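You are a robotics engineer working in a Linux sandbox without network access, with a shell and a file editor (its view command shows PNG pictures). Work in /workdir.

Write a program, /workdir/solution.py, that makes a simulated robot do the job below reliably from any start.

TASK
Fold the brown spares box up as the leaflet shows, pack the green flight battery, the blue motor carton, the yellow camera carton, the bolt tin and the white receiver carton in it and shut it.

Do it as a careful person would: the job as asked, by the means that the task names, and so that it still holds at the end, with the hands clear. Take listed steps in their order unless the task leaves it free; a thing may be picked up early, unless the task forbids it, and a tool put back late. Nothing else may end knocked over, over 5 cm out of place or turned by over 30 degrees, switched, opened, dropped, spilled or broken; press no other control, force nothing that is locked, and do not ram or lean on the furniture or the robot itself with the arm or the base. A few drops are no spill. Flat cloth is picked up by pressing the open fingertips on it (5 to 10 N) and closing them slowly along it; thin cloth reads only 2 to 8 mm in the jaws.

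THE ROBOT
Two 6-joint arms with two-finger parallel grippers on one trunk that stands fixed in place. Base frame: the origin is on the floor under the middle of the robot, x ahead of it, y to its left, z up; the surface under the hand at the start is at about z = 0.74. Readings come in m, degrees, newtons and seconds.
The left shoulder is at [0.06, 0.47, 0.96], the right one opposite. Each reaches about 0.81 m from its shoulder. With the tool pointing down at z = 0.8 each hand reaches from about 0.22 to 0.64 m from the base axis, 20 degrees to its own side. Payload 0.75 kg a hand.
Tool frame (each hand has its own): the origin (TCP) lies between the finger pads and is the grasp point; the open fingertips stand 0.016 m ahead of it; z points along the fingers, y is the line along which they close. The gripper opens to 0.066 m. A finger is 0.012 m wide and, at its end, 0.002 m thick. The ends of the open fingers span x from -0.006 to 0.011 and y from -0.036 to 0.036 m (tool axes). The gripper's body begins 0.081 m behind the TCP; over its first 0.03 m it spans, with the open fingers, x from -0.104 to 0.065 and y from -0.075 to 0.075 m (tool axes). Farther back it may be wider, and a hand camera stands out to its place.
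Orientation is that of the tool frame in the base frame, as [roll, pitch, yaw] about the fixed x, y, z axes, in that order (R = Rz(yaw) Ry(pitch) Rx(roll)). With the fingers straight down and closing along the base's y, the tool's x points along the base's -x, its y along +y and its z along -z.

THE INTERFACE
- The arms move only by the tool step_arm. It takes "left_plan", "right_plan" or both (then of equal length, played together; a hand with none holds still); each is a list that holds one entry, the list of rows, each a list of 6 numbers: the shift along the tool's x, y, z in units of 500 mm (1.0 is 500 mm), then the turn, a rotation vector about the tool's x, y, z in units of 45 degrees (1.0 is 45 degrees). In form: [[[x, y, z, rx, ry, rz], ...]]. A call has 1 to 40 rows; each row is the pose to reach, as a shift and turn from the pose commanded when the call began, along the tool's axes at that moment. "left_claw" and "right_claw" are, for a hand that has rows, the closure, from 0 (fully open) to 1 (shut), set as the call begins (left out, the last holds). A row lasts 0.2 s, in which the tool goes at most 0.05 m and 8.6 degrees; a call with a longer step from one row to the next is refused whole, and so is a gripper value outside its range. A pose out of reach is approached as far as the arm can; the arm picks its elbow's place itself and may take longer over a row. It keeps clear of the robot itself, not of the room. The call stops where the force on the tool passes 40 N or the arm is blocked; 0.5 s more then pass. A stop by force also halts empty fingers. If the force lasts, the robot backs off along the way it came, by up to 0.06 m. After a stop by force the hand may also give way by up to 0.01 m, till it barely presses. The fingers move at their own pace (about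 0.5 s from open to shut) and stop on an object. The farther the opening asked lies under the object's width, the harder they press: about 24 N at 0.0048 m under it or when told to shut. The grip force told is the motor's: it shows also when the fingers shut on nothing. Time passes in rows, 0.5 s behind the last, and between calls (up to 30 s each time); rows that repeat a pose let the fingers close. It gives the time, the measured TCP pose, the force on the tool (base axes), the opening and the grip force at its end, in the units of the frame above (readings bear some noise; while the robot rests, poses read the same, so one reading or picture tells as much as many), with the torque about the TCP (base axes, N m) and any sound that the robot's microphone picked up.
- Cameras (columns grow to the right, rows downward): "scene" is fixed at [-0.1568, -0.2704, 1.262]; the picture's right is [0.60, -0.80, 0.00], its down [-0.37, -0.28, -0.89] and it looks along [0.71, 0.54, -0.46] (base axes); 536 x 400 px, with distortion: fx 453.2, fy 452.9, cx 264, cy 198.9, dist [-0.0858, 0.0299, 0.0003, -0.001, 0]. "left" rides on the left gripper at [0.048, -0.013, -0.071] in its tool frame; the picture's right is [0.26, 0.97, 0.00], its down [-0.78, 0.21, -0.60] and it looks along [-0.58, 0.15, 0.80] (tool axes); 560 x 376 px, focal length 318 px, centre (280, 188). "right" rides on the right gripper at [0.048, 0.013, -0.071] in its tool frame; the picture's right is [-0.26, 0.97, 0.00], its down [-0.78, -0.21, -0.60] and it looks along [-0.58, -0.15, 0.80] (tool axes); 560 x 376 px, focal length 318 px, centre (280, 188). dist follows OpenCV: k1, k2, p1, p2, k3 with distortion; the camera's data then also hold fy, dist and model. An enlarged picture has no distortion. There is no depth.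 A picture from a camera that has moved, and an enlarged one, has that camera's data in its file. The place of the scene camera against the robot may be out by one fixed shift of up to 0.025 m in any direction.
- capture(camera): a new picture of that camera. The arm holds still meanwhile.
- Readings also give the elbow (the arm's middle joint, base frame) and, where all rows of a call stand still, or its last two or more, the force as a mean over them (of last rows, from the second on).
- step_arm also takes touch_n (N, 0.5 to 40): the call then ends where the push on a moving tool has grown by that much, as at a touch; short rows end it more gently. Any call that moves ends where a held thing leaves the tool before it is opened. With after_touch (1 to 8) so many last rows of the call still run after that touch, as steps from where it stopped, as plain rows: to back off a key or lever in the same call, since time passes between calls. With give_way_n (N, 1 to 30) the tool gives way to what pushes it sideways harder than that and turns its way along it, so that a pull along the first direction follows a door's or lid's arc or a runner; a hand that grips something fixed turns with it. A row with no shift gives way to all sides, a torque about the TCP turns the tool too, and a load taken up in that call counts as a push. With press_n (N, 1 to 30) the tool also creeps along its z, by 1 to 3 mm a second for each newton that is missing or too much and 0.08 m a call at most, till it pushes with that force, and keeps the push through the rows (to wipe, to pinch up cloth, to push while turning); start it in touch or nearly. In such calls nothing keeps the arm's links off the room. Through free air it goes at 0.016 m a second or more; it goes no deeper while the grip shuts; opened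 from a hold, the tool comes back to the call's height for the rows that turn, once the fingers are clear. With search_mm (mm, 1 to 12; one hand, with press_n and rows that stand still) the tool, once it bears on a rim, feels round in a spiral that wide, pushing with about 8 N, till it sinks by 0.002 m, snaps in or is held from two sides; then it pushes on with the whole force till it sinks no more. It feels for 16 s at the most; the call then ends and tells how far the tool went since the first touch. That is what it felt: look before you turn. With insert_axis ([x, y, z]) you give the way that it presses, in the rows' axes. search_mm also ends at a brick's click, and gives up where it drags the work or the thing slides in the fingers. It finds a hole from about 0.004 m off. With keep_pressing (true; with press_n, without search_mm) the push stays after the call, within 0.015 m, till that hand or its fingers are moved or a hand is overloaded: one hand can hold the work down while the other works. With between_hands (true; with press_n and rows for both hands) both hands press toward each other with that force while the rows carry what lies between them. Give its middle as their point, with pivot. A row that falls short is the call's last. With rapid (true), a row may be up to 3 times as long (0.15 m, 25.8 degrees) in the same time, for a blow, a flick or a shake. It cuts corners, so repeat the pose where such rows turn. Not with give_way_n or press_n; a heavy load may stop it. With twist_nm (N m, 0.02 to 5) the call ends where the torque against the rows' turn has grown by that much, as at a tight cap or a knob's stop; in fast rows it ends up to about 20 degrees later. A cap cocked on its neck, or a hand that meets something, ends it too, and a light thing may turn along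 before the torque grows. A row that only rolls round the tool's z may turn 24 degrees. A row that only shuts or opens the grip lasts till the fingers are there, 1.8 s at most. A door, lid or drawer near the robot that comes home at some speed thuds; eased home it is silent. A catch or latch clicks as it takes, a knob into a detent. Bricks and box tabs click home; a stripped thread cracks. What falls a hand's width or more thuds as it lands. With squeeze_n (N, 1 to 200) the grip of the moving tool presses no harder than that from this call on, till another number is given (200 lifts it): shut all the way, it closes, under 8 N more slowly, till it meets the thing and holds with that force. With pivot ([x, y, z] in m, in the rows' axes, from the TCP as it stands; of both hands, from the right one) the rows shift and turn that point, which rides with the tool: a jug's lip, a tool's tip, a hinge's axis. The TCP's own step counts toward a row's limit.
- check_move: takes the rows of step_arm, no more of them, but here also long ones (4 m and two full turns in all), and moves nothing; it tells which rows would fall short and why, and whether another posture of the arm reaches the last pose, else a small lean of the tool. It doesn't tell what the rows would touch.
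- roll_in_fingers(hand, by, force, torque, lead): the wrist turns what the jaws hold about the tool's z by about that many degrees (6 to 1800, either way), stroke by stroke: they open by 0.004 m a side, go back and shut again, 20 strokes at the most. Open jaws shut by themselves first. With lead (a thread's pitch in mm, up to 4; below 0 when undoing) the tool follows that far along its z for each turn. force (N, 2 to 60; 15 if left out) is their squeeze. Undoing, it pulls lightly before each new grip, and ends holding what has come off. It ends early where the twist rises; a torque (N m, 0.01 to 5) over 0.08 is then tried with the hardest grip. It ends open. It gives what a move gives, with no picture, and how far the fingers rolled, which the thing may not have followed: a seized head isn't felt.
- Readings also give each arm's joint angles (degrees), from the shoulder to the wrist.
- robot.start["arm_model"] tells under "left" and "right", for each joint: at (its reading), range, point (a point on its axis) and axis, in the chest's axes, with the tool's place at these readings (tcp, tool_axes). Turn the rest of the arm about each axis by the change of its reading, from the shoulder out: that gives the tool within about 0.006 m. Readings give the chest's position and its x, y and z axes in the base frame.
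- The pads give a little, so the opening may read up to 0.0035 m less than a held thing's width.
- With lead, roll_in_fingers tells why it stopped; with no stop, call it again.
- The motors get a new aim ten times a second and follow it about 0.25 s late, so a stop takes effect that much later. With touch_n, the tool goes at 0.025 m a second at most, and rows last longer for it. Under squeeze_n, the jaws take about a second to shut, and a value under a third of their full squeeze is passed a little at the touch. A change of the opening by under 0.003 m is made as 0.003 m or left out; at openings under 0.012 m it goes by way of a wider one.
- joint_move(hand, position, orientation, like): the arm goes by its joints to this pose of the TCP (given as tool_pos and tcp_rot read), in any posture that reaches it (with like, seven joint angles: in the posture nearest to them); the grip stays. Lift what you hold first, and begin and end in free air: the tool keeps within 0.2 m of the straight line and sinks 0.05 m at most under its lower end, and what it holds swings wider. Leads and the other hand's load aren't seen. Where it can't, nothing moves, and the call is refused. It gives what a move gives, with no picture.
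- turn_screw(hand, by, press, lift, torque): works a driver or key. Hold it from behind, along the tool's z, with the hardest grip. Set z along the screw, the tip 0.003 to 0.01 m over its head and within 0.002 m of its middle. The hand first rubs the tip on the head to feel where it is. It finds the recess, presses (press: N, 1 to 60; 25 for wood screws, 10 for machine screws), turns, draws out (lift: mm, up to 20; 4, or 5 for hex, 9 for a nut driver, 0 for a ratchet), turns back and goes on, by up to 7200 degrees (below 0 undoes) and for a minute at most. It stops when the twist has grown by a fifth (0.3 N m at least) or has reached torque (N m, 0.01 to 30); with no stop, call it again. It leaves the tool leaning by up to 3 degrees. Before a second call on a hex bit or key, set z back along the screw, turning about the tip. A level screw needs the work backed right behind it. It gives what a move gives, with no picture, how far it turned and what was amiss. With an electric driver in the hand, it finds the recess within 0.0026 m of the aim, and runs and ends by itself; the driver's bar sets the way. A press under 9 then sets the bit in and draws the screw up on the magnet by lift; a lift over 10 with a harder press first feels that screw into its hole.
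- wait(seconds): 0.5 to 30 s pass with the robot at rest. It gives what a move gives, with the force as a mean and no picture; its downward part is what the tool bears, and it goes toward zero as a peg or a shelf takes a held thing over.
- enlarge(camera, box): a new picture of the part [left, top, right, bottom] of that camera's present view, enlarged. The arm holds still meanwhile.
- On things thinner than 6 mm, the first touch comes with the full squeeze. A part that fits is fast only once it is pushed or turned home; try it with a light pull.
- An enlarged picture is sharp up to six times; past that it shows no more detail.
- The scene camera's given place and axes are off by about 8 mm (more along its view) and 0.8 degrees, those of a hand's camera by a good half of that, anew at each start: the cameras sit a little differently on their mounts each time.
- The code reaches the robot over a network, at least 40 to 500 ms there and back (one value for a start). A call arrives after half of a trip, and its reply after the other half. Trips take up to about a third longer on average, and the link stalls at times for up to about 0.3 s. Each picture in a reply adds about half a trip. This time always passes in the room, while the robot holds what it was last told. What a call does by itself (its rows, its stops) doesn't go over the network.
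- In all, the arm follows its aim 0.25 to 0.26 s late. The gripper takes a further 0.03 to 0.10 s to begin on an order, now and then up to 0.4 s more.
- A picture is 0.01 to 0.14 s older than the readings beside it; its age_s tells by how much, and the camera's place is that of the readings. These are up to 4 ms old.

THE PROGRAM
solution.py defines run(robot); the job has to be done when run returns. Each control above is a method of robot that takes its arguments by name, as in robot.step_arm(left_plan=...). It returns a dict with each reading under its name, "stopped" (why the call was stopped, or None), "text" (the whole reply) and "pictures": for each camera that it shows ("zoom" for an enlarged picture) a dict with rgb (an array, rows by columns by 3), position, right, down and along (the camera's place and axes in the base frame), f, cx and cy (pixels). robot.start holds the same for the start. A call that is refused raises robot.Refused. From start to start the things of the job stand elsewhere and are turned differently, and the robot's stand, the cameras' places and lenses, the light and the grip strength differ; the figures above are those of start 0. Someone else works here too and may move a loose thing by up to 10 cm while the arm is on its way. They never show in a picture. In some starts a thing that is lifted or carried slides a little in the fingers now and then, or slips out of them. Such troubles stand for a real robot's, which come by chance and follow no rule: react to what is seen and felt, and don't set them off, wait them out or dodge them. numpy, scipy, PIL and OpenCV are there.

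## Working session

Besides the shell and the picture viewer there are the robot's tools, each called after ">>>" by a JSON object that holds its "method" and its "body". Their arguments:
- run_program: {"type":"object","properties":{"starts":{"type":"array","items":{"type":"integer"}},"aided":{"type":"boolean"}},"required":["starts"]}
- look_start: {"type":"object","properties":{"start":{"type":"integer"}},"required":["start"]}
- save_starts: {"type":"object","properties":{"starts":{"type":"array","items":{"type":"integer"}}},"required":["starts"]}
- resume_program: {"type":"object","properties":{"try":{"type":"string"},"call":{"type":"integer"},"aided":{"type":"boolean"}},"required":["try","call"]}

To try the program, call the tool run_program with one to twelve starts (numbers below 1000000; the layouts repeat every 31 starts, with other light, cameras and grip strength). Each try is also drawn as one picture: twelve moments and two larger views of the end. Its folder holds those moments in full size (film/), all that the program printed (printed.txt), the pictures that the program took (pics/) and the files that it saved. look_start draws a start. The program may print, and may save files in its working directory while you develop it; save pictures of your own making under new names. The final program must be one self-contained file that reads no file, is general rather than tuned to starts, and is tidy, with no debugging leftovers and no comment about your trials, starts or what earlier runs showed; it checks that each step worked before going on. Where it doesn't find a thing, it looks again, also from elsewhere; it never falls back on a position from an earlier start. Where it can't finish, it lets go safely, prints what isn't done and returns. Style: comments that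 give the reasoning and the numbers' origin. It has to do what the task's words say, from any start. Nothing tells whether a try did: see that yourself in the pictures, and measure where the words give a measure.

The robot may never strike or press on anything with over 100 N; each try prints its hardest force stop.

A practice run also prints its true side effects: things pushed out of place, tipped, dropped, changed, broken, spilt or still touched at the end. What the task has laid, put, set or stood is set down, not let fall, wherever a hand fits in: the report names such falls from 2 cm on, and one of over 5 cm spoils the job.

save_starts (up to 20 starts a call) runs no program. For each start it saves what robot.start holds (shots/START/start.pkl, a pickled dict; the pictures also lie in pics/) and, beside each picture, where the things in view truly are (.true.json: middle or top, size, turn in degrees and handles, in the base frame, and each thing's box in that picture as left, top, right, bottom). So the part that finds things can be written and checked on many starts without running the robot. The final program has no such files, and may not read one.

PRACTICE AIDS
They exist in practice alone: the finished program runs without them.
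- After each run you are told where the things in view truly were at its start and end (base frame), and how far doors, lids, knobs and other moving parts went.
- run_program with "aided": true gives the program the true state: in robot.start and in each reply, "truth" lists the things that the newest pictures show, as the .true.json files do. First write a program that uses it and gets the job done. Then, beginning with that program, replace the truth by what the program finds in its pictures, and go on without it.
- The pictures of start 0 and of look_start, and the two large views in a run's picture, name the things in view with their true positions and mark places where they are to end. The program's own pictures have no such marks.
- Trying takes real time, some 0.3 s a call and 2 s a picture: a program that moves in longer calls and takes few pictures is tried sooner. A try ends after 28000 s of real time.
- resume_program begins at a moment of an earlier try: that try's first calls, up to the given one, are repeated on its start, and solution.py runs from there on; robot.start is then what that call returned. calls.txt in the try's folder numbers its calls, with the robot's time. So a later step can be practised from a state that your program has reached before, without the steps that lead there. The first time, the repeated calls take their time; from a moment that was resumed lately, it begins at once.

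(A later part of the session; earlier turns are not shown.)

```bash
cd /workdir && cat src/goods.py src/pack.py src/shut.py
```

```text
from track import *
# ---------------------------------------------------------------- finding the goods

class Block:
    """Something box-shaped that stands on its 'place'."""

    def __init__(self, place, size):
        self.place, self.size = place, np.array(size, float)

    def corners(self):
        return apply(self.place, np.array([(x, y, z) for x in (-0.5, 0.5) for y in (-0.5, 0.5) for z in (0, 1)]) * self.size)

    def distance(self, points):
        d = np.abs(apply(inv(self.place), points) - self.size * Z / 2) - self.size / 2
        return np.linalg.norm(np.maximum(d, 0), axis=-1) + np.minimum(d.max(-1), 0)


# Length, width and height (mm) as pictures show them, and the paint: the range of its hue (degrees)
# and its least saturation; None for white or bare metal.
TIN = "bolt tin"
GOODS = {
    "green flight battery": ((75, 34, 29), (95, 158, 0.22)),
    "blue motor carton": ((44, 44, 27), (205, 248, 0.42)),
    "yellow camera carton": ((50, 36, 26), (42, 68, 0.53)),
    TIN: ((45, 45, 20), None),
    "white receiver carton": ((42, 30, 20), None),
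}
BOARD = 6 * MM  # thickness of the wooden board that they come on


def is_round(name, size):
    return name == TIN and size[0] == size[1]


def paint(shot, hue):
    """1 where a picture has this hue; for None, where it is grey and brighter than the table, as
    the tops of the tin (1.3 to 1.5 times) and of the white carton (1.6) are."""
    if hue is None:
        light, brown, tint = colours(shot)
        return np.float32(np.clip((light - 1.1) / 0.16, 0, 1) * (np.abs(brown) < 0.05) * (np.abs(tint) < 0.06))
    h, s, v = cv2.split(cv2.cvtColor(np.float32(cv2.GaussianBlur(shot["rgb"], (3, 3), 0)), cv2.COLOR_RGB2HSV))
    return np.float32((h > hue[0]) & (h < hue[1]) & (s > hue[2]) & (v > 50))


def match(shot, name, size, foot, around, reach, cell, headings):
    """Lay the picture on a level plane through the thing and slide its outline over that, up to
    'reach' from 'around'. A coloured thing shows its sides too, a bright one only its top.
    Returns the share of the outline that is filled, less that of a rim round it, and the place."""
    hue, half = GOODS[name][1], int(0.07 / cell)
    steps = np.arange(-int(reach / cell) - half, int(reach / cell) + half + 1) * cell
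    level = foot + size[2] * (1 if hue is None else 0.5)
    plane = np.dstack(np.meshgrid(around[0] + steps, around[1] + steps, level, indexing="ij"))
    points = apply(inv(shot["pose"]), plane)
    uv = pixels(shot, points)
    seen = in_view(shot, uv) & (points[..., 2] > 0.05)

    def disc(diameter):
        return cv2.getStructuringElement(cv2.MORPH_ELLIPSE, (int(diameter / cell) | 1,) * 2)

    # The print leaves holes and notches in the paint; the hull of each small patch is free of them.
    image = sample(paint(shot, hue) * shot["open"], uv) * seen
    image = cv2.morphologyEx(np.uint8(image > 0.35), cv2.MORPH_CLOSE, disc(0.008))
    for patch in cv2.findContours(image, cv2.RETR_EXTERNAL, cv2.CHAIN_APPROX_SIMPLE)[0]:
        if cv2.minEnclosingCircle(patch)[1] * cell < 0.06:
            cv2.fillConvexPoly(image, cv2.convexHull(patch), 1)
    eye = shot["pose"][:3, 3] - np.r_[around[:2], level]
    circle = is_round(name, size)
    angles = np.radians(range(0, 360, 10) if circle else range(45, 360, 90))
    outline = np.c_[np.cos(angles), np.sin(angles)] * size[:2] / (2 if circle else np.sqrt(2))
    found = []
    for heading in headings[:1] if circle else headings:
        corners = outline @ spin(2, heading)[:2, :2].T
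        shown = [eye[:2] + (corners - eye[:2]) * eye[2] / (eye[2] - k * (foot + size[2] - level)) for k in (-1, 1)]
        cells = np.vstack(shown)[:, ::-1] / cell + half
        inside = cv2.fillConvexPoly(np.zeros((2 * half + 1,) * 2, np.uint8), cv2.convexHull(np.int32(cells * 16)), 1, shift=4)
        rim = cv2.dilate(inside, disc(0.014)) - inside
        fits = cv2.matchTemplate(np.float32(image), np.float32(inside / inside.sum() - rim / rim.sum()), cv2.TM_CCORR)
        found.append((fits.max(), heading, np.unravel_index(fits.argmax(), fits.shape)))
    share, heading, (i, j) = max(found)
    return share, on_table(*plane[i + half, j + half, :2], heading, foot)


def spot(shot, name, size, table, around, reach):
    """How well the thing fits anywhere within 'reach' of 'around', and the thing as it lies there."""
    _, place = match(shot, name, size, table, around, reach, 3 * MM, np.radians(range(0, 180, 15)))
    angles = np.radians(range(0, 360, 10))
    ring = apply(place, np.c_[np.cos(angles), np.sin(angles), 0 * angles] * (size / 2 + 0.012))
    foot = table + BOARD * ((sample(evidence(shot), pixels(shot, apply(inv(shot["pose"]), ring))[None]) > 0.5).mean() > 0.3)
    share, place = match(shot, name, size, foot, place[:3, 3], 0.012, MM, np.radians(range(0, 180, 3)))
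    for other, (its_size, hue) in GOODS.items():  # the tin and the white carton differ in shape only
        if hue == GOODS[name][1] and other != name:
            if match(shot, other, np.array(its_size) * MM, foot, place[:3, 3], 0.008, MM, np.radians(range(0, 180, 6)))[0] > share:
                return 0.0, None
    return share, Block(place, size)
from fold import *
# ---------------------------------------------------------------- packing

# Where the goods go (mm, the box's axes): two rows that leave room for the open fingers, which
# close along y, and 12 mm or more for the wings and the flap. The two bright things lie apart.
SPOTS = dict(zip(GOODS, ((30, -35), (-46, -28), (-2, 38), (55, 31), (-57, 40))))
SPARE = 16 * MM  # by so much the jaws open wider than a thing


def spot_of(box, name):
    return apply(box.place, np.r_[np.array(SPOTS[name]) * MM, CARD])


def clasp(thing, foot, heading, lean):
    """The tool pose that holds the thing's upper 17 mm when it stands on 'foot'. The jaws close at
    right angles to 'heading', and the hand leans about their line, so that they stay on its faces."""
    R = spin(2, heading)
    return tool(TIP, foot + Z * max(thing.size[2] - 17 * MM, 7 * MM), R @ spin(1, np.radians(lean)) @ -Z, R @ Y)


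def comfort(bench, arm, T, width, blocks):
    """0 for a grip that leaves the joints 8 degrees and the hand 6 mm; a millimetre less counts as 3 degrees."""
    score = min(ease(arm, [shifted(T, Z * 0.06), T]) - 8, 0)
    if score > -20:
        score += 3 * min(bench.room([T, shifted(T, Z * 0.03)], blocks, min(width + SPARE, OPEN)).min() / MM - 6, 0)
    return score


def best_carry(bench, arm, name, thing, ends):
    """This arm's best way to take the thing to one of the ends (score, foot, heading of the grip):
    its score, the arm, the tool's first and last pose, and the width that it holds."""
    blocks, found = bench.blocks(arm, name, alone=True) + bench.panels(), []
    turns = range(0, 360, 30 if is_round(name, thing.size) else 90)

    def best(places, lean, width):
        poses = [(score, clasp(thing, foot, heading, lean)) for score, foot, heading in places]
        return max(((score + comfort(bench, arm, T, width, blocks), T) for score, T in poses), key=lambda way: way[0])

    for width in {side for side in thing.size[:2] if side < 54 * MM}:
        starts = [(0, thing.place[:3, 3], heading_of(thing.place) + np.radians(turn))
                  for turn in turns if thing.size[int(turn % 180 != 90)] == width]
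        for lean in range(-40, 41, 10):
            (first, start), (last, end) = best(starts, lean, width), best(ends, lean, width)
            found.append((first + last - abs(lean) / 10 - width / 0.03, arm, start, end, width))
    return max(found, key=lambda way: way[0])


def relays(bench, name):
    """Free places between the arms, where the right hand can leave a thing for the left one: on the
    bare table, or where another has stood. The best reached come first."""
    ground, radius = bench.ground, np.hypot(*bench.goods[name].size[:2]) / 2
    blocks = bench.blocks(bench.rig.left, name, alone=True) + bench.panels()
    feet = [np.array([x, y, ground.height]) for x in np.arange(0.36, 0.5, 0.03) for y in np.arange(-0.15, 0.16, 0.025)]
    feet = [foot for foot in feet if ground.at(ground.to_things, foot) > radius] + bench.vacated
    feet = [foot for foot in feet if min(block.distance(foot) for block in blocks) > radius + 0.018]
    return sorted(feet, key=lambda foot: foot[0] + 1.5 * abs(foot[1]))[:8]


def next_carry(bench, name):
    """Only the left hand reaches into the box. Where it reaches the thing badly, the right one helps;
    it leaves the gripped width along x, so that both hands can lean toward it."""
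    (left, right), thing = bench.rig.arms, bench.goods[name]
    inside = [(0, spot_of(bench.box, name), heading_of(bench.box.place) + turn) for turn in (0, np.pi)]
    ways = [best_carry(bench, left, name, thing, inside)]
    if ways[0][0] < -8 and (feet := relays(bench, name)):
        onward = [best_carry(bench, left, name, Block(pose(spin(2, np.pi / 2), foot), thing.size), inside)[0] for foot in feet]
        ways.append(best_carry(bench, right, name, thing, [(score, foot, k * np.pi / 2) for score, foot in zip(onward, feet) for k in (-1, 1)]))
    score, *way = max(ways, key=lambda way: way[0])
    if score < -45:
        raise Trouble(f"no hand finds a grip on the {name}")
    return way


def pick_up(bench, name, arm, T, width):
    """Take the thing at the pose T, if a last look shows that it is still there."""
    rig, thing = bench.rig, bench.goods[name]
    bench.travel(arm, shifted(T, Z * 0.06), OPEN)
    rig.move(arm, shifted(T, Z * 0.036), step=0.015)
    rig.settle(arm, 1.5 * MM, tries=2)
    share, place = match(bench.without_twin(rig.look(arm), name), name, thing.size, thing.place[2, 3], thing.place[:3, 3],
                         0.02, 2 * MM, [heading_of(thing.place)])
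    if share < 0.25 or gap(place, thing.place)[0] > 0.011:
        raise Trouble("it is no longer where it was")
    rig.move(arm, T, step=0.007, width=min(width + SPARE, OPEN), squeeze_n=200)
    if arm.now[2, 3] > T[2, 3] + 6 * MM:
        raise Trouble("a finger has met something")
    rig.grip(arm, 0, rows=5, squeeze_n=18)
    if abs(arm.width - width + 1 * MM) > 4.5 * MM:
        raise Trouble("it is not between the jaws as planned")
    rig.move(arm, shifted(T, Z * 0.07), step=0.02, rest=0)


def put_down(bench, name, arm, T, width):
    """Set the thing down at the pose T. It may have slid lower in the jaws and then stands sooner,
    but not by as much as another thing or a wall is high."""
    rig = bench.rig
    bench.travel(arm, shifted(T, Z * 0.085), carried=name)
    if arm.width < width - 8 * MM:
        raise Slipped("it has left the jaws")
    rig.move(arm, shifted(T, Z * 0.032), step=0.018)
    rig.settle(arm, 1.5 * MM, tries=1)
    for height in (14, 5, -1):
        rig.move(arm, shifted(T, Z * height * MM), step=0.006, loaded=True)
        left = arm.now[2, 3] - T[2, 3]
        if left > (height + 5) * MM:
            break
    if left > 17 * MM:
        rig.move(arm, shifted(T, Z * 0.085), step=0.02)
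        raise Trouble("something is in its way")
    rig.grip(arm, min(width + 12 * MM, OPEN), rows=2, squeeze_n=200)
    rig.move(arm, shifted(T, Z * 0.075), step=0.02, rest=0)


def carry(bench, name):
    """Take the thing one leg on. True if it was set down in the box."""
    arm = next_carry(bench, name)[0]
    bench.make_room(arm, bench.goods[name].place[:3, 3])
    if not bench.sight(arm, name, bench.goods[name].place[:3, 3]):
        bench.seek([name])
    arm, start, end, width = next_carry(bench, name)
    thing = bench.goods[name]
    bench.make_room(arm, np.minimum(start[:3, 3], end[:3, 3]) if arm is bench.rig.left else end[:3, 3])
    pick_up(bench, name, arm, start, width)
    if thing.place[2, 3] > bench.ground.height and bench.ground.at(bench.ground.board, thing.place[:3, 3]):
        bench.vacated.append(thing.place[:3, 3])
    try:
        put_down(bench, name, arm, end, width)
    except Slipped:
        thing.place = pose(p=np.r_[arm.now[:2, 3], bench.ground.height])
        raise
    except Trouble:
        put_down(bench, name, arm, start, width)
        raise
    thing.place = end @ inv(start) @ thing.place
    return arm is bench.rig.left


def pack(bench):
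    """Put the goods in the box, the nearest first. One that has slipped and fallen in is taken up
    again and set in its place."""
    packed = set()

    def lies_well(name):
        spot = spot_of(bench.box, name)
        return bench.sight(bench.rig.left, name, spot) and np.linalg.norm(bench.goods[name].place[:2, 3] - spot[:2]) < 0.016

    def go():
        if carry(bench, name):
            bench.track()
            if lies_well(name):
                packed.add(name)

    for name in sorted(GOODS, key=lambda name: bench.goods[name].place[0, 3]):
        bench.until(lambda: name in packed, go, f"pack the {name}", 9)
from pack import *
# ---------------------------------------------------------------- shutting

def with_lid(box, wall, lid, flap):
    return box.bent({"back wall": wall, "lid": lid, "lid flap": flap})


def lift_lid(bench):
    """No finger gets under the flat lid, so the flap is the handle with which the back wall is creased.
    The goods hold the floor down meanwhile. The lid's weight brings it back to about 25 degrees."""
    rig, arm, box = bench.rig, bench.rig.left, bench.box
    wall, lid = box.angle["back wall"], box.angle["lid"]

    def poses(flip, lean):
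        def at(wall, lid, flap, reach=333):
            return holding(with_lid(box, wall, lid, flap), "lid flap", (0, reach), (0, -1), flip, lean)
        up = [at(*key) for key in ((15, 8, 78), (30, 10, 68), (45, 11, 60), (60, 12, 54), (75, 13, 50), (90, 16, 48))]
        return [at(wall, lid, 84, 385), at(wall, lid, 84), *up, at(70, 10, 56), at(50, 7, 64), at(28, 4, 74), at(28, 4, 74, 385)]

    above, held, *turn, away = bench.best(arm, [(abs(a) / 4, poses(f, a), poses(f, a)) for f in (1, -1) for a in range(-30, 31, 10)],
                                          "take the flap", 30 * MM)[0]
    bench.travel(arm, above, 46 * MM)
    take_panel(rig, held)
    rig.move(arm, *turn, step=0.016)
    rig.grip(arm, 40 * MM, rows=2)
    rig.move(arm, away, step=0.02, rest=0)
    bench.box = with_lid(box, 25, 4, box.angle["lid flap"])


# The lid's slope, the flap's angle, and how far behind and before their crease the fingertips lie (mm).
# The flap's edge passes the front wall at a slope of 165, bent by 96 or more. The box slides away from
# the push, so the jaws go on closing there: an edge that has landed on the wall is then pushed off it.
TUCK = ((150, 70, 39, 35), (153, 82, 39, 35), (156, 94, 39, 34), (159, 104, 40, 34), (162, 109, 40, 33), (165, 115, 38, 33),
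        (167, 120, 36, 31), (169, 120, 35, 27), (172, 114, 35, 19), (175, 104, 37, 9))


def close_lid(bench):
    """The rear fingertip hooks behind the lid's corner and sweeps it over. Then the jaws close on that
    corner like a fork, which bends the flap in, and carry it down till the flap is behind the front wall."""
    rig, box = bench.rig, bench.box
    wall, lid = box.angle["back wall"], box.angle["lid"]

    def on_lid(wall, lid, along, flap=0):
        """The outer face 'along' mm beyond the flap's crease, as a stance at the front wall counts."""
        frame = with_lid(box, wall, lid, flap).frame("lid flap" if along > 0 else "lid")
        return apply(inv(box.crease("front wall")) @ frame, np.array([0, 315.5 + along, 0]) * MM)[::2] / MM

    def split(slope):
        """Back wall and lid for this slope of the lid. In new card the back wall's crease gives first."""
        now = min(wall + (slope - wall - lid) * (1 if lid < 20 else 0.6), 90)
        return now, slope - now

    sweep = []
    for slope in np.linspace(wall + lid, 95, 6) if wall + lid < 90 else [wall + lid]:
        roll = 12 * max(95 - slope, 0) / 70
        sweep.append((INNER, *on_lid(*split(slope), 0) + polar(22, roll - 90), roll, 66))
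    sweep += [(INNER, *on_lid(*split(slope), -19), roll, 66)
              for slope, roll in ((110, 5), (120, 10), (130, 15), (140, 20), (147, 22)) if slope > wall + lid]
    sweep.append((INNER, *on_lid(*split(149), -40), 8, 66))
    start = [(INNER, sweep[0][1] - 30, sweep[0][2] + 90, 12, 66), (INNER, sweep[0][1] - 22, sweep[0][2], 12, 66)]
    tuck = []
    for slope, flap, behind, before in TUCK:
        rear, front = on_lid(90, slope - 90, -behind), on_lid(90, slope - 90, before, flap)
        dx, dz = front - rear
        tuck.append((INNER, *rear, np.degrees(np.arctan2(dz, dx)), min(np.hypot(dx, dz), 66)))
    press = [(INNER, *on_lid(90, angle, -40), 3, 66) for angle in (85, 88, 90.5)]
    st = stance(bench, "front wall", start + sweep[::2] + tuck[::2] + press[-1:], most_lean=10)[0]
    if wall + lid > 168:  # the flap is in, and a push is all that is left
        bench.travel(st.arm, shifted(st.at(*press[0]), Z * 0.04), OPEN)
    else:
        bench.travel(st.arm, st.at(*start[0]), OPEN)
        st.go(rig, start[1], 0.02)
        for key in sweep + tuck:
            st.go(rig, key, 0.004 if key in tuck else 0.01, width=key[4] * MM, squeeze_n=14, rest=0, loaded=True)
            if np.linalg.norm(st.where(INNER) - key[1:3]) > 11:
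                raise Trouble("the lid has caught on something")
    for key in press:
        st.go(rig, key, 0.004, width=OPEN, squeeze_n=200)
        if st.lag(key) > 4:
            break
    rig.move(st.arm, shifted(st.arm.goal, Z * 0.02), shifted(st.arm.goal, Z * 0.12), step=0.015)
    bench.box = with_lid(box, 89, 90, 88).bent({"left lid wing": 88, "right lid wing": 88})


def shut(bench):
    """Raise the lid and close it. A lid whose flap has not caught springs up, to about 45 degrees at both creases."""
    def slope():
        states = [{"back wall": wall, "lid": lid, "lid flap": flap} for wall, lid, flap in ((0, 0, 66), (25, 0, 66), (45, 45, 66))]
        angle = bench.track((0, 60, 60), {"back wall": (0, 92), "lid": (-3, 93)}, spread=(0.55, 0.15, 0), or_else=states)
        return angle["back wall"] + angle["lid"]

    def go():
        (lift_lid if bench.box.angle["back wall"] < 14 else close_lid)(bench)

    bench.until(lambda: slope() > 176, go, "shut the lid", 7)
```

```bash
cd /workdir && cat src/arm.py src/see.py
```

```text
from kin import *
from lens import *
# ---------------------------------------------------------------- the arms

class Trouble(Exception):
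    """A step did not work."""


class Stopped(Trouble):
    """The robot ended a move by itself."""


class Slipped(Stopped):
    """What the fingers held has left them."""


# The fingers as the scene camera shows them (tool axes, m): each ends in an edge 10 mm wide and
# 1.3 mm thick, 16 mm ahead of the TCP. From there back the inner face falls away by 0.095, the
# outer face by 0.43, and the two narrow sides by 0.2 (+x) and 0.35 (-x).
TIP = np.array([3.6, 0, 16]) * MM
OPEN = 66 * MM


def finger(k, width=OPEN):
    """The middle of the inner edge of the fingertip on the side k (+1 or -1) of the tool's y."""
    return TIP + [0, k * width / 2, 0]


@lru_cache
def hand_points(width):
    """Points on the hand's skin (tool axes), about 7 mm apart on the fingers, which come first."""
    points = []
    for k in (-1, 1):
        for d in range(0, 85, 7):
            inner, outer = width / MM / 2 + 0.095 * d, width / MM / 2 + min(1.3 + 0.43 * d, 30)
            xs = np.linspace(max(-1.4 - 0.35 * d, -28), 8.6 + 0.2 * d, 2 + d // 14)
            points += [(x, k * y, 16 - d) for x in xs for y in (inner, outer)]
    # the jaws' rail, the camera, its bracket on the other side, and the wrist
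    for xs, half, z in (((-22, 22), 77, -74), ((48, 65), 35, -62), ((-104, -80, -55), 25, -94), ((-35, 35), 35, -170)):
        points += [(x, y, z - dz) for x in xs for y in np.linspace(-half, half, 7) for dz in (0, 30)]
    return np.array(points) * MM


def claw_for(width):
    return float(np.clip(1 - width / OPEN, 0, 1))


def tool(point, at, along, across):
    """Tool pose with its own 'point' at 'at', the fingers along 'along', y near 'across'."""
    z = unit(along)
    y = unit(across - z * np.dot(across, z))
    R = np.c_[np.cross(y, z), y, z]
    return pose(R, at - R @ point)


class Arm:
    """One arm, driven by where its fingers truly are.

    A joint comes to rest short of its command by its friction and its sag, both measured from
    commands and readings in free air, so every row is sent that much farther. The zero errors
    of the joints and the camera's seat are found anew at each start (see calibrate)."""

    FRICTION = np.radians([0.13, 1.0, 0.36, 0.08, 0.16, 0.15])
    SAG = np.radians([0, 2.88, 1.45, 2.4, 2.0, 0])  # per metre of level lever
    STIFFNESS = np.array([170, 195, 300, 75, 135, 10.0])  # N m per radian
    press, press_at = 0.0, TIP  # newtons with which this point of the tool bears down
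    drag = np.zeros(3)  # how hard it pulls along the table meanwhile, as a share of that
    pinning = False  # it holds the blank down while the other hand works
    lost = False  # after a stop the commanded pose is known to some millimetres only

    def __init__(self, side, start):
        self.side = side
        self.chain = Chain(side, start)
        self.zero = np.zeros(6)   # true joint angles less the readings
        self.seat = np.eye(4)     # true tool frame in the frame that the joints give
        self.read(start)
        self.told_mount = inv(self.reading) @ camera_pose(start["pictures"][side])
        self.mount = self.told_mount
        self.command = self.reading
        self.aim = self.q         # joint angles last aimed at
        self.slack = np.zeros(6)  # where each joint stands in its friction band, -1 to 1
        self.drift = np.zeros(3)  # what the command has to lie beside the model's

    def read(self, reply):
        R = Rot.from_euler("xyz", reply[self.side + "_tcp_rot"], degrees=True).as_matrix()
        self.reading = pose(R, reply[self.side + "_tool_pos"])
        coarse = np.radians(np.delete(reply[self.side + "_joint angles"], 2))
        fine = self.chain.inverse(self.reading, coarse)
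        self.q = fine if fine is not None and np.abs(fine - coarse).max() < 0.03 else coarse
        self.width = reply[self.side + "_gripper_width"]
        self.force = np.array(reply[self.side + "_ft_force"])

    def true(self, q):
        return self.chain.forward(q + self.zero) @ self.seat

    @property
    def now(self):
        return self.true(self.q)

    @property
    def goal(self):
        return self.true(self.aim)

    def solve(self, T, near=None):
        q = self.chain.inverse(T @ inv(self.seat), near)
        return None if q is None else q - self.zero

    def margin(self, q):
        """How many degrees q keeps from the joints' ends, a straight elbow (11.3) and the
        wrist's singular posture; below 0 it should not be used."""
        if q is None:
            return -180.0
        low, high = self.chain.limits.T
        return np.degrees(min((q - low).min() - 0.07, (high - q).min() - 0.07, q[2] - 0.40, q[4] - 0.14))

    def sag(self, q):
        T, axes, points = self.chain.links(q)
        loads = np.array([points[3]] * 3 + [T[:3, 3]] * 3)
        return self.SAG * (np.cross(loads - points, Z) * axes).sum(1)

    def lean(self, q):
        """How far each joint is to be sent beyond q for the hand to bear down."""
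        T, axes, points = self.chain.links(q)
        force = self.press * (self.drag - Z)
        return np.cross(axes, apply(T, self.press_at) - points) @ force / self.STIFFNESS

    def lead(self, q, slack):
        """How far each joint is to be sent ahead for its friction. The shoulder's grows with the
        arm's weight on it; where the hand bears down, the table carries much of that."""
        wrist = self.chain.links(q)[2][3] - self.chain.shoulder
        lead = self.FRICTION * slack
        lead[1] *= (0.33 + 1.8 * np.hypot(*wrist[:2])) * (1 - min(self.press / 17, 1) * (0.7 if slack[1] < 0 else 0.2))
        return lead

    def rows(self, path, loaded):
        """Commands for a path of joint angles. Under load the reading lags on purpose, so the
        path goes on from the last aim; in free air it goes on from the reading."""
        last, slack, out = self.aim if loaded else self.q, self.slack, []
        for q in path:
            slack = np.clip(slack + (q - last) / np.radians(0.1), -1, 1)
            sent = q + self.sag(q) + self.lean(q) + self.lead(q, slack)
            T = self.chain.forward(np.clip(sent, *(self.chain.limits.T + [[0.015], [-0.015]])))
            out.append((shifted(T, self.drift), q, slack))
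            last = q
        return out


class Rig:
    """The robot with both its arms."""

    ROW, TURN = 0.048, 8.3  # the most that a row may go, m and degrees

    def __init__(self, robot):
        self.robot = robot
        self.left, self.right = self.arms = [Arm(s, robot.start) for s in ("left", "right")]
        self.text = ""

    def other(self, arm):
        return self.left if arm is self.right else self.right

    def call(self, name, **args):
        try:
            reply = getattr(self.robot, name)(**args)
        except self.robot.Refused as refusal:
            raise Trouble(f"the robot refused a move: {refusal}") from None
        if "left_tool_pos" in reply:
            for arm in self.arms:
                arm.read(reply)
            self.text += reply["text"]
        return reply

    def jump(self, arm, q):
        """Go by the joints, in free air. It also makes the commanded pose known exactly."""
        T = arm.chain.forward(q + arm.sag(q))
        self.call("joint_move", hand=arm.side, position=T[:3, 3].tolist(),
                  orientation=Rot.from_matrix(T[:3, :3]).as_euler("xyz", degrees=True).tolist(),
                  like=np.insert(np.degrees(q), 2, 0).tolist())
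        arm.command, arm.aim, arm.drift, arm.lost = T, q, np.zeros(3), False
        arm.slack = np.clip((q - arm.q) / arm.FRICTION, -1, 1)

    def play(self, paths, width=None, loaded=False, rest=1, **options):
        """Send {arm: joint angles for each row}."""
        n = max(len(p) for p in paths.values()) + rest
        plans = {a: a.rows(list(p) + [p[-1]] * (n - len(p)), loaded) for a, p in paths.items()}
        steps = {a: [] for a in plans}
        for i in range(n):  # split the rows that the friction's lead has made too long
            before = {a: plans[a][i - 1][0] if i else a.command for a in plans}
            parts = max(int(max(np.divide(gap(before[a], plans[a][i][0]), (self.ROW, self.TURN)))) + 1
                        for a in plans)
            for a in plans:
                T, q, slack = plans[a][i]
                steps[a] += [(blend(before[a], T, (k + 1) / parts), q, slack) for k in range(parts)]
        for a, w in (width or {}).items():
            options[a.side + "_claw"] = claw_for(w)
        for first in range(0, len(next(iter(steps.values()))), 40):
            args = dict(options)
            for a in steps:
                moves = [inv(a.command) @ s[0] for s in steps[a][first:first + 40]]
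                args[a.side + "_plan"] = [[np.r_[D[:3, 3] / 0.5, np.degrees(rotvec(D[:3, :3])) / 45].tolist()
                                           for D in moves]]
            reply = self.call("step_arm", **args)
            stopped = reply["stopped"] or ("out of reach" in reply["text"] and "a pose was out of reach")
            if stopped:  # both hands' commands are now their measured poses
                for a in self.arms:
                    a.command, a.aim = a.chain.forward(a.q + a.sag(a.q)), a.q
                    a.slack, a.lost = np.zeros(6), True
                for a in self.arms:
                    if a.pinning and a not in paths:
                        self.play({a: [a.aim]}, loaded=True, rest=0)
                    else:
                        a.press, a.pinning = 0.0, False
                raise (Slipped if "left the tool" in stopped else Stopped)(stopped)
            for a in steps:
                a.command, a.aim, a.slack = steps[a][first:first + 40][-1]

    def trace(self, arm, poses, step=0.01, about=TIP):
        """Joint angles along straight lines through the poses, 'step' m (or 300 degrees
        for each metre of it) a row."""
        T, q, path = arm.goal, arm.aim, []
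        for goal in poses:
            d = np.linalg.norm(apply(goal, about) - apply(T, about))
            n = int(max(d / step, gap(T, goal)[1] / min(7.0, 500 * step))) + 1
            for k in range(n):
                q = arm.solve(blend(T, goal, (k + 1) / n, about), q)
                if q is None:
                    raise Trouble(f"the {arm.side} hand does not reach {goal[:3, 3].round(3)}")
                path.append(q)
            T = goal
        return path

    def move(self, arm, *poses, step=0.01, about=TIP, width=None, **options):
        return self.play({arm: self.trace(arm, poses, step, about)},
                         None if width is None else {arm: width}, **options)

    def swing(self, arm, *stations, width=None):
        """A free move through these joint angles, straight in the joints, 33 mm a row at the most."""
        fine = np.vstack([np.linspace(a, b, 9)[:-1] for a, b in zip((arm.aim,) + stations, stations)] + [stations[-1]])
        poses = [arm.true(q) for q in fine]
        rows = np.cumsum([0] + [max(np.divide(gap(a, b), (0.033, 7.2))) + 1e-6 for a, b in zip(poses, poses[1:])])
        marks = np.linspace(0, rows[-1], int(rows[-1]) + 2)[1:]
        self.play({arm: np.array([np.interp(marks, rows, joint) for joint in fine.T]).T}, None if width is None else {arm: width})
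        if gap(arm.now, arm.goal)[0] > 0.012:
            self.jump(arm, arm.aim)
        if gap(arm.now, arm.goal)[0] > 0.025:
            arm.aim, arm.lost = arm.q, True
            raise Trouble(f"the {arm.side} hand did not get where it was sent")

    def settle(self, arm, within=1 * MM, about=TIP, tries=4):
        """In free air, bring the reading to the aim; returns what is left."""
        for i in range(tries + 1):
            off = apply(arm.goal, about) - apply(arm.now, about)
            if np.linalg.norm(off) < within or i == tries:
                return off
            arm.drift = np.clip(arm.drift + 0.6 * off, -0.02, 0.02)
            self.play({arm: [arm.aim]})

    def grip(self, arm, width, rows=3, **options):
        return self.play({arm: [arm.aim] * rows}, {arm: width}, loaded=True, rest=0, **options)

    def look(self, arm=None):
        """A picture of a hand's camera, with the joint angles at which it was taken, or of the
        scene camera. "open" is 0 where the hand's own fingers may be."""
        name = arm.side if arm else "scene"
        shot = dict(self.call("capture", camera=name)["pictures"][name])
        shot["pose"], shot["open"] = camera_pose(shot), np.ones(shot["rgb"].shape[:2], np.uint8)
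        if arm:
            q = arm.chain.inverse(shot["pose"] @ inv(arm.told_mount), arm.q)
            shot["q"] = arm.q if q is None else q
            shot["pose"] = arm.true(shot["q"]) @ arm.mount
            points = hand_points(OPEN)
            fingers = [apply(arm.true(shot["q"]), points[(k * points[:, 1] > 0) & (points[:, 2] > -0.06)]) for k in (-1, 1)]
            shot["open"] -= cv2.dilate(painted(shot, fingers), np.ones((13, 13)))
        return shot


def camera_pose(shot):
    U, _, V = np.linalg.svd(np.c_[shot["right"], shot["down"], shot["along"]])
    return pose(U @ V, shot["position"])
from arm import *
# ---------------------------------------------------------------- pictures

def layers(shot):
    """Brightness and brownness. Card is far redder than blue under any lamp; the table, the
    walls and the robot are grey. The 60 keeps the grain of dark places down."""
    if "light" not in shot:
        rgb = shot["rgb"].astype(np.float32)
        shot["light"] = rgb.sum(2)
        shot["brown"] = (rgb[..., 0] - rgb[..., 2]) / (shot["light"] + 60)
    return shot["light"], shot["brown"]


def normals(shot, view, points, along, outward):
    """Pixels of edge points and the edges' normals in the picture, pointing outward."""
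    uv = pixels(shot, apply(view, points))
    t = pixels(shot, apply(view, points + along * MM)) - uv
    n = np.c_[t[:, 1], -t[:, 0]] / (np.linalg.norm(t, axis=1)[:, None] + 1e-9)
    out = pixels(shot, apply(view, points + outward * MM)) - uv
    return uv, n * np.sign((n * out).sum(1))[:, None]


def steepest_fall(image, uv, n, reach):
    """Where, within 'reach' pixels along each normal, the image falls most over 3 pixels."""
    k = np.arange(-reach - 2, reach + 2.1, 0.5)
    lines = uv[:, None] + k[None, :, None] * n[:, None]
    side = np.c_[n[:, 1], -n[:, 0]][:, None]
    values = sum(sample(image, lines + side * d) for d in (-1.5, 0, 1.5)) / 3
    fall = cv2.GaussianBlur(values[:, :-6] - values[:, 6:], (5, 1), 0)
    i, r = fall[:, 1:-1].argmax(1) + 1, np.arange(len(uv))
    a, b, c = fall[r, i - 1], fall[r, i], fall[r, i + 1]
    offset = k[i + 3] + np.clip(0.25 * (a - c) / np.minimum(a - 2 * b + c, -1e-6), -0.5, 0.5)
    return uv + offset[:, None] * n, b


class Edges:
    """Points of a model's edges and where a picture shows them."""

    def __init__(self, shot, points, n, hits, keep):
        self.shot, self.points, self.n, self.hits = shot, points[keep], n[keep], hits[keep]

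    def misfit(self, view):
        return ((pixels(self.shot, apply(view, self.points)) - self.hits) * self.n).sum(1)


def finger_edges(shot, view, reach):
    """The outline of the two open fingertips, dark against what lies behind."""
    points, along, outward = [], [], []
    for k in (-1, 1):
        for a, b, out in (((9.0, 35.2, 14), (13.0, 43.8, -6), (1, 0, 0)),
                          ((7.1, 33, 16), (0.1, 33, 16), (0, -1, 0)),
                          ((-2.1, 33.2, 14), (-10.2, 35.4, -9), (0, -1, 0))):
            a, b, out = np.multiply([a, b, out], [1, k, 1])
            points += list(np.linspace(a, b, 8) * MM)
            along += [unit(b - a)] * 8
            outward += [out] * 8
    points = np.array(points)
    uv, n = normals(shot, view, points, np.array(along), np.array(outward, float))
    hits, rise = steepest_fall(-layers(shot)[0], uv, n, reach)
    return Edges(shot, points, n, hits, rise > 50)


# Half the outline of the flat blank (mm), from a rectified picture of it. Origin: the middle of
# the floor panel, on the table; y runs toward the lid.
HALF = np.array([(36, -200), (38, -203), (69, -203), (71, -200), (90.8, -200), (94.3, -144), (100.3, -144),
                 (100.3, -148), (136.5, -148), (146, -128), (146, -89.2), (148, -89.2), (148, 89.2),
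                 (146, 89.2), (146, 128), (136.5, 148), (100.3, 148), (93, 149.6), (101, 151.3), (109.5, 157),
                 (118, 167.5), (127, 182), (135, 197.5), (135, 293), (93, 309.6), (92.7, 316.7), (87, 317),
                 (76, 359.6)]) * MM
OUTLINE = np.vstack([HALF, HALF[::-1] * [-1, 1]])
CARD = 3 * MM


def rim_points(polygon, step=6 * MM):
    """Points along the sides of a polygon (counter-clockwise), with the sides' directions."""
    points, along = [], []
    for a, b in zip(polygon, np.roll(polygon, -1, 0)):
        length = np.linalg.norm(b - a)
        if length > 8 * MM:
            n = int(length / step)
            points += list(a + (np.arange(n)[:, None] + 0.5) / n * (b - a))
            along += [(b - a) / length] * n
    return np.pad(points, ((0, 0), (0, 1))), np.pad(along, ((0, 0), (0, 1)))


def card_edges(shot, view, points, along, outward, reach):
    """Where card gives way to something grey that is not a dark finger in front of it."""
    light, brown = layers(shot)
    uv, n = normals(shot, view, points, along, outward)
    hits, fall = steepest_fall(brown, uv, n, reach)
    inner, outer = sample(light, hits[:, None] + np.array([-3, 3])[:, None] * n[:, None]).T
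    keep = (fall > 0.05) & in_view(shot, hits) & (outer > 0.45 * inner) & (apply(view, points)[:, 2] > 0.03)
    return Edges(shot, points, n, hits, keep)


def blank_edges(shot, view, reach):
    points, along = rim_points(OUTLINE)
    outward = np.cross(along, Z)
    # Where the cut face is in view, the outline is its lower edge.
    points[:, 2] = np.where(((inv(view)[:3, 3] - points) * outward).sum(1) > 0, 0, CARD)
    return card_edges(shot, view, points, along, outward, reach)


def fit_view(find, shot, view, reaches, doubt=(0.05, 0.1)):
    """Refine the pose of a model in the camera's axes, in ever narrower searches. 'doubt' is
    how far (m, radians) it may go for the cost of one pixel."""
    for reach in reaches:
        edges = find(shot, view, reach)
        x = least_squares(lambda x: np.r_[edges.misfit(nudge(x) @ view), x / np.repeat(doubt, 3)],
                          np.zeros(6), loss="cauchy", f_scale=max(0.4, reach / 8), x_scale=0.01, max_nfev=25).x
        view = nudge(x) @ view
    return view, find(shot, view, reaches[-1])


def calibrate(shots, blank):
    """Find each arm's zero errors and camera seat, and the blank's place, from pictures
    {arm: [shot]} that show the flat blank beyond the open fingers. Returns the blank's pose
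    and the median misfit in pixels."""
    seen = {}
    for arm, series in shots.items():
        bright = dict(series[0], rgb=np.percentile([s["rgb"] for s in series], 75, axis=0))
        bright.pop("light", None)
        starts = [pose(p=(x, y, 0)) @ inv(arm.mount) for x in (-0.006, 0.006) for y in (-0.006, 0.006)]
        fits = [fit_view(finger_edges, bright, v, (20, 10, 5, 2), (0.01, 0.003)) for v in starts]
        tips = max(fits, key=lambda f: (np.abs(f[1].misfit(f[0])) < 0.7).sum())[1]
        views = []
        for shot in series:
            view, edges = fit_view(blank_edges, shot, inv(shot["pose"]) @ shot["blank"], (20, 10, 5, 3))
            if (np.abs(edges.misfit(view)) < 0.7).sum() > 50:
                views.append((edges, view))
        seen[arm] = tips, views
    # The spreads are those of the robot's data sheet: wrist zeros 2 degrees, camera seat 4 mm and
    # 0.4 degrees. A picture's own pose may be off by 0.7 mm and 0.12 degrees (play in the gears).
    spread = np.r_[np.radians([0.6, 0.6, 0.6, 2, 2, 2]), [4 * MM] * 3, np.radians([0.45] * 3), [1 * MM] * 3]
    play = np.r_[[0.7 * MM] * 3, np.radians([0.12] * 3)]
    base = np.r_[blank[:2, 3], np.arctan2(blank[1, 0], blank[0, 0]), blank[2, 3]]

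    def whitened(edges, view):
        """The edges' own best view and the matrix that weighs a step from it."""
        fit = least_squares(lambda x: edges.misfit(nudge(x) @ view), np.zeros(6), loss="cauchy", f_scale=0.4, x_scale=0.01)
        info = fit.jac.T @ fit.jac / 0.6 ** 2 + np.eye(6)
        return nudge(fit.x) @ view, np.linalg.cholesky(np.linalg.inv(np.linalg.inv(info) + np.diag(play ** 2))).T

    measured = {arm: [(e.shot["q"], *whitened(e, view)) for e, view in views]
                for arm, (_, views) in seen.items()}

    def unpack(x):
        for i, arm in enumerate(seen):
            v = x[4 + 15 * i:19 + 15 * i] * spread
            arm.zero, arm.seat = v[:6], pose(p=v[12:])
            arm.mount = pose(p=v[6:9]) @ arm.told_mount @ nudge(np.r_[0, 0, 0, v[9:12]])
        return on_table(*(base + x[:4] * [0.03, 0.03, 0.1, 0.002]))

    def misfit(x):
        B, out = unpack(x), [x]
        for arm, (tips, _) in seen.items():
            out.append(tips.misfit(inv(arm.mount)) / 1.0)
            for q, view, weight in measured[arm]:
                D = inv(arm.true(q) @ arm.mount) @ B @ inv(view)
                out.append(weight @ np.r_[D[:3, 3], rotvec(D[:3, :3])])
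        return np.concatenate(out)

    fit = least_squares(misfit, np.zeros(4 + 15 * len(seen)), loss="soft_l1", f_scale=2)
    return unpack(fit.x), {arm: len(m) for arm, m in measured.items()}, np.sqrt(np.mean(fit.fun ** 2))
```

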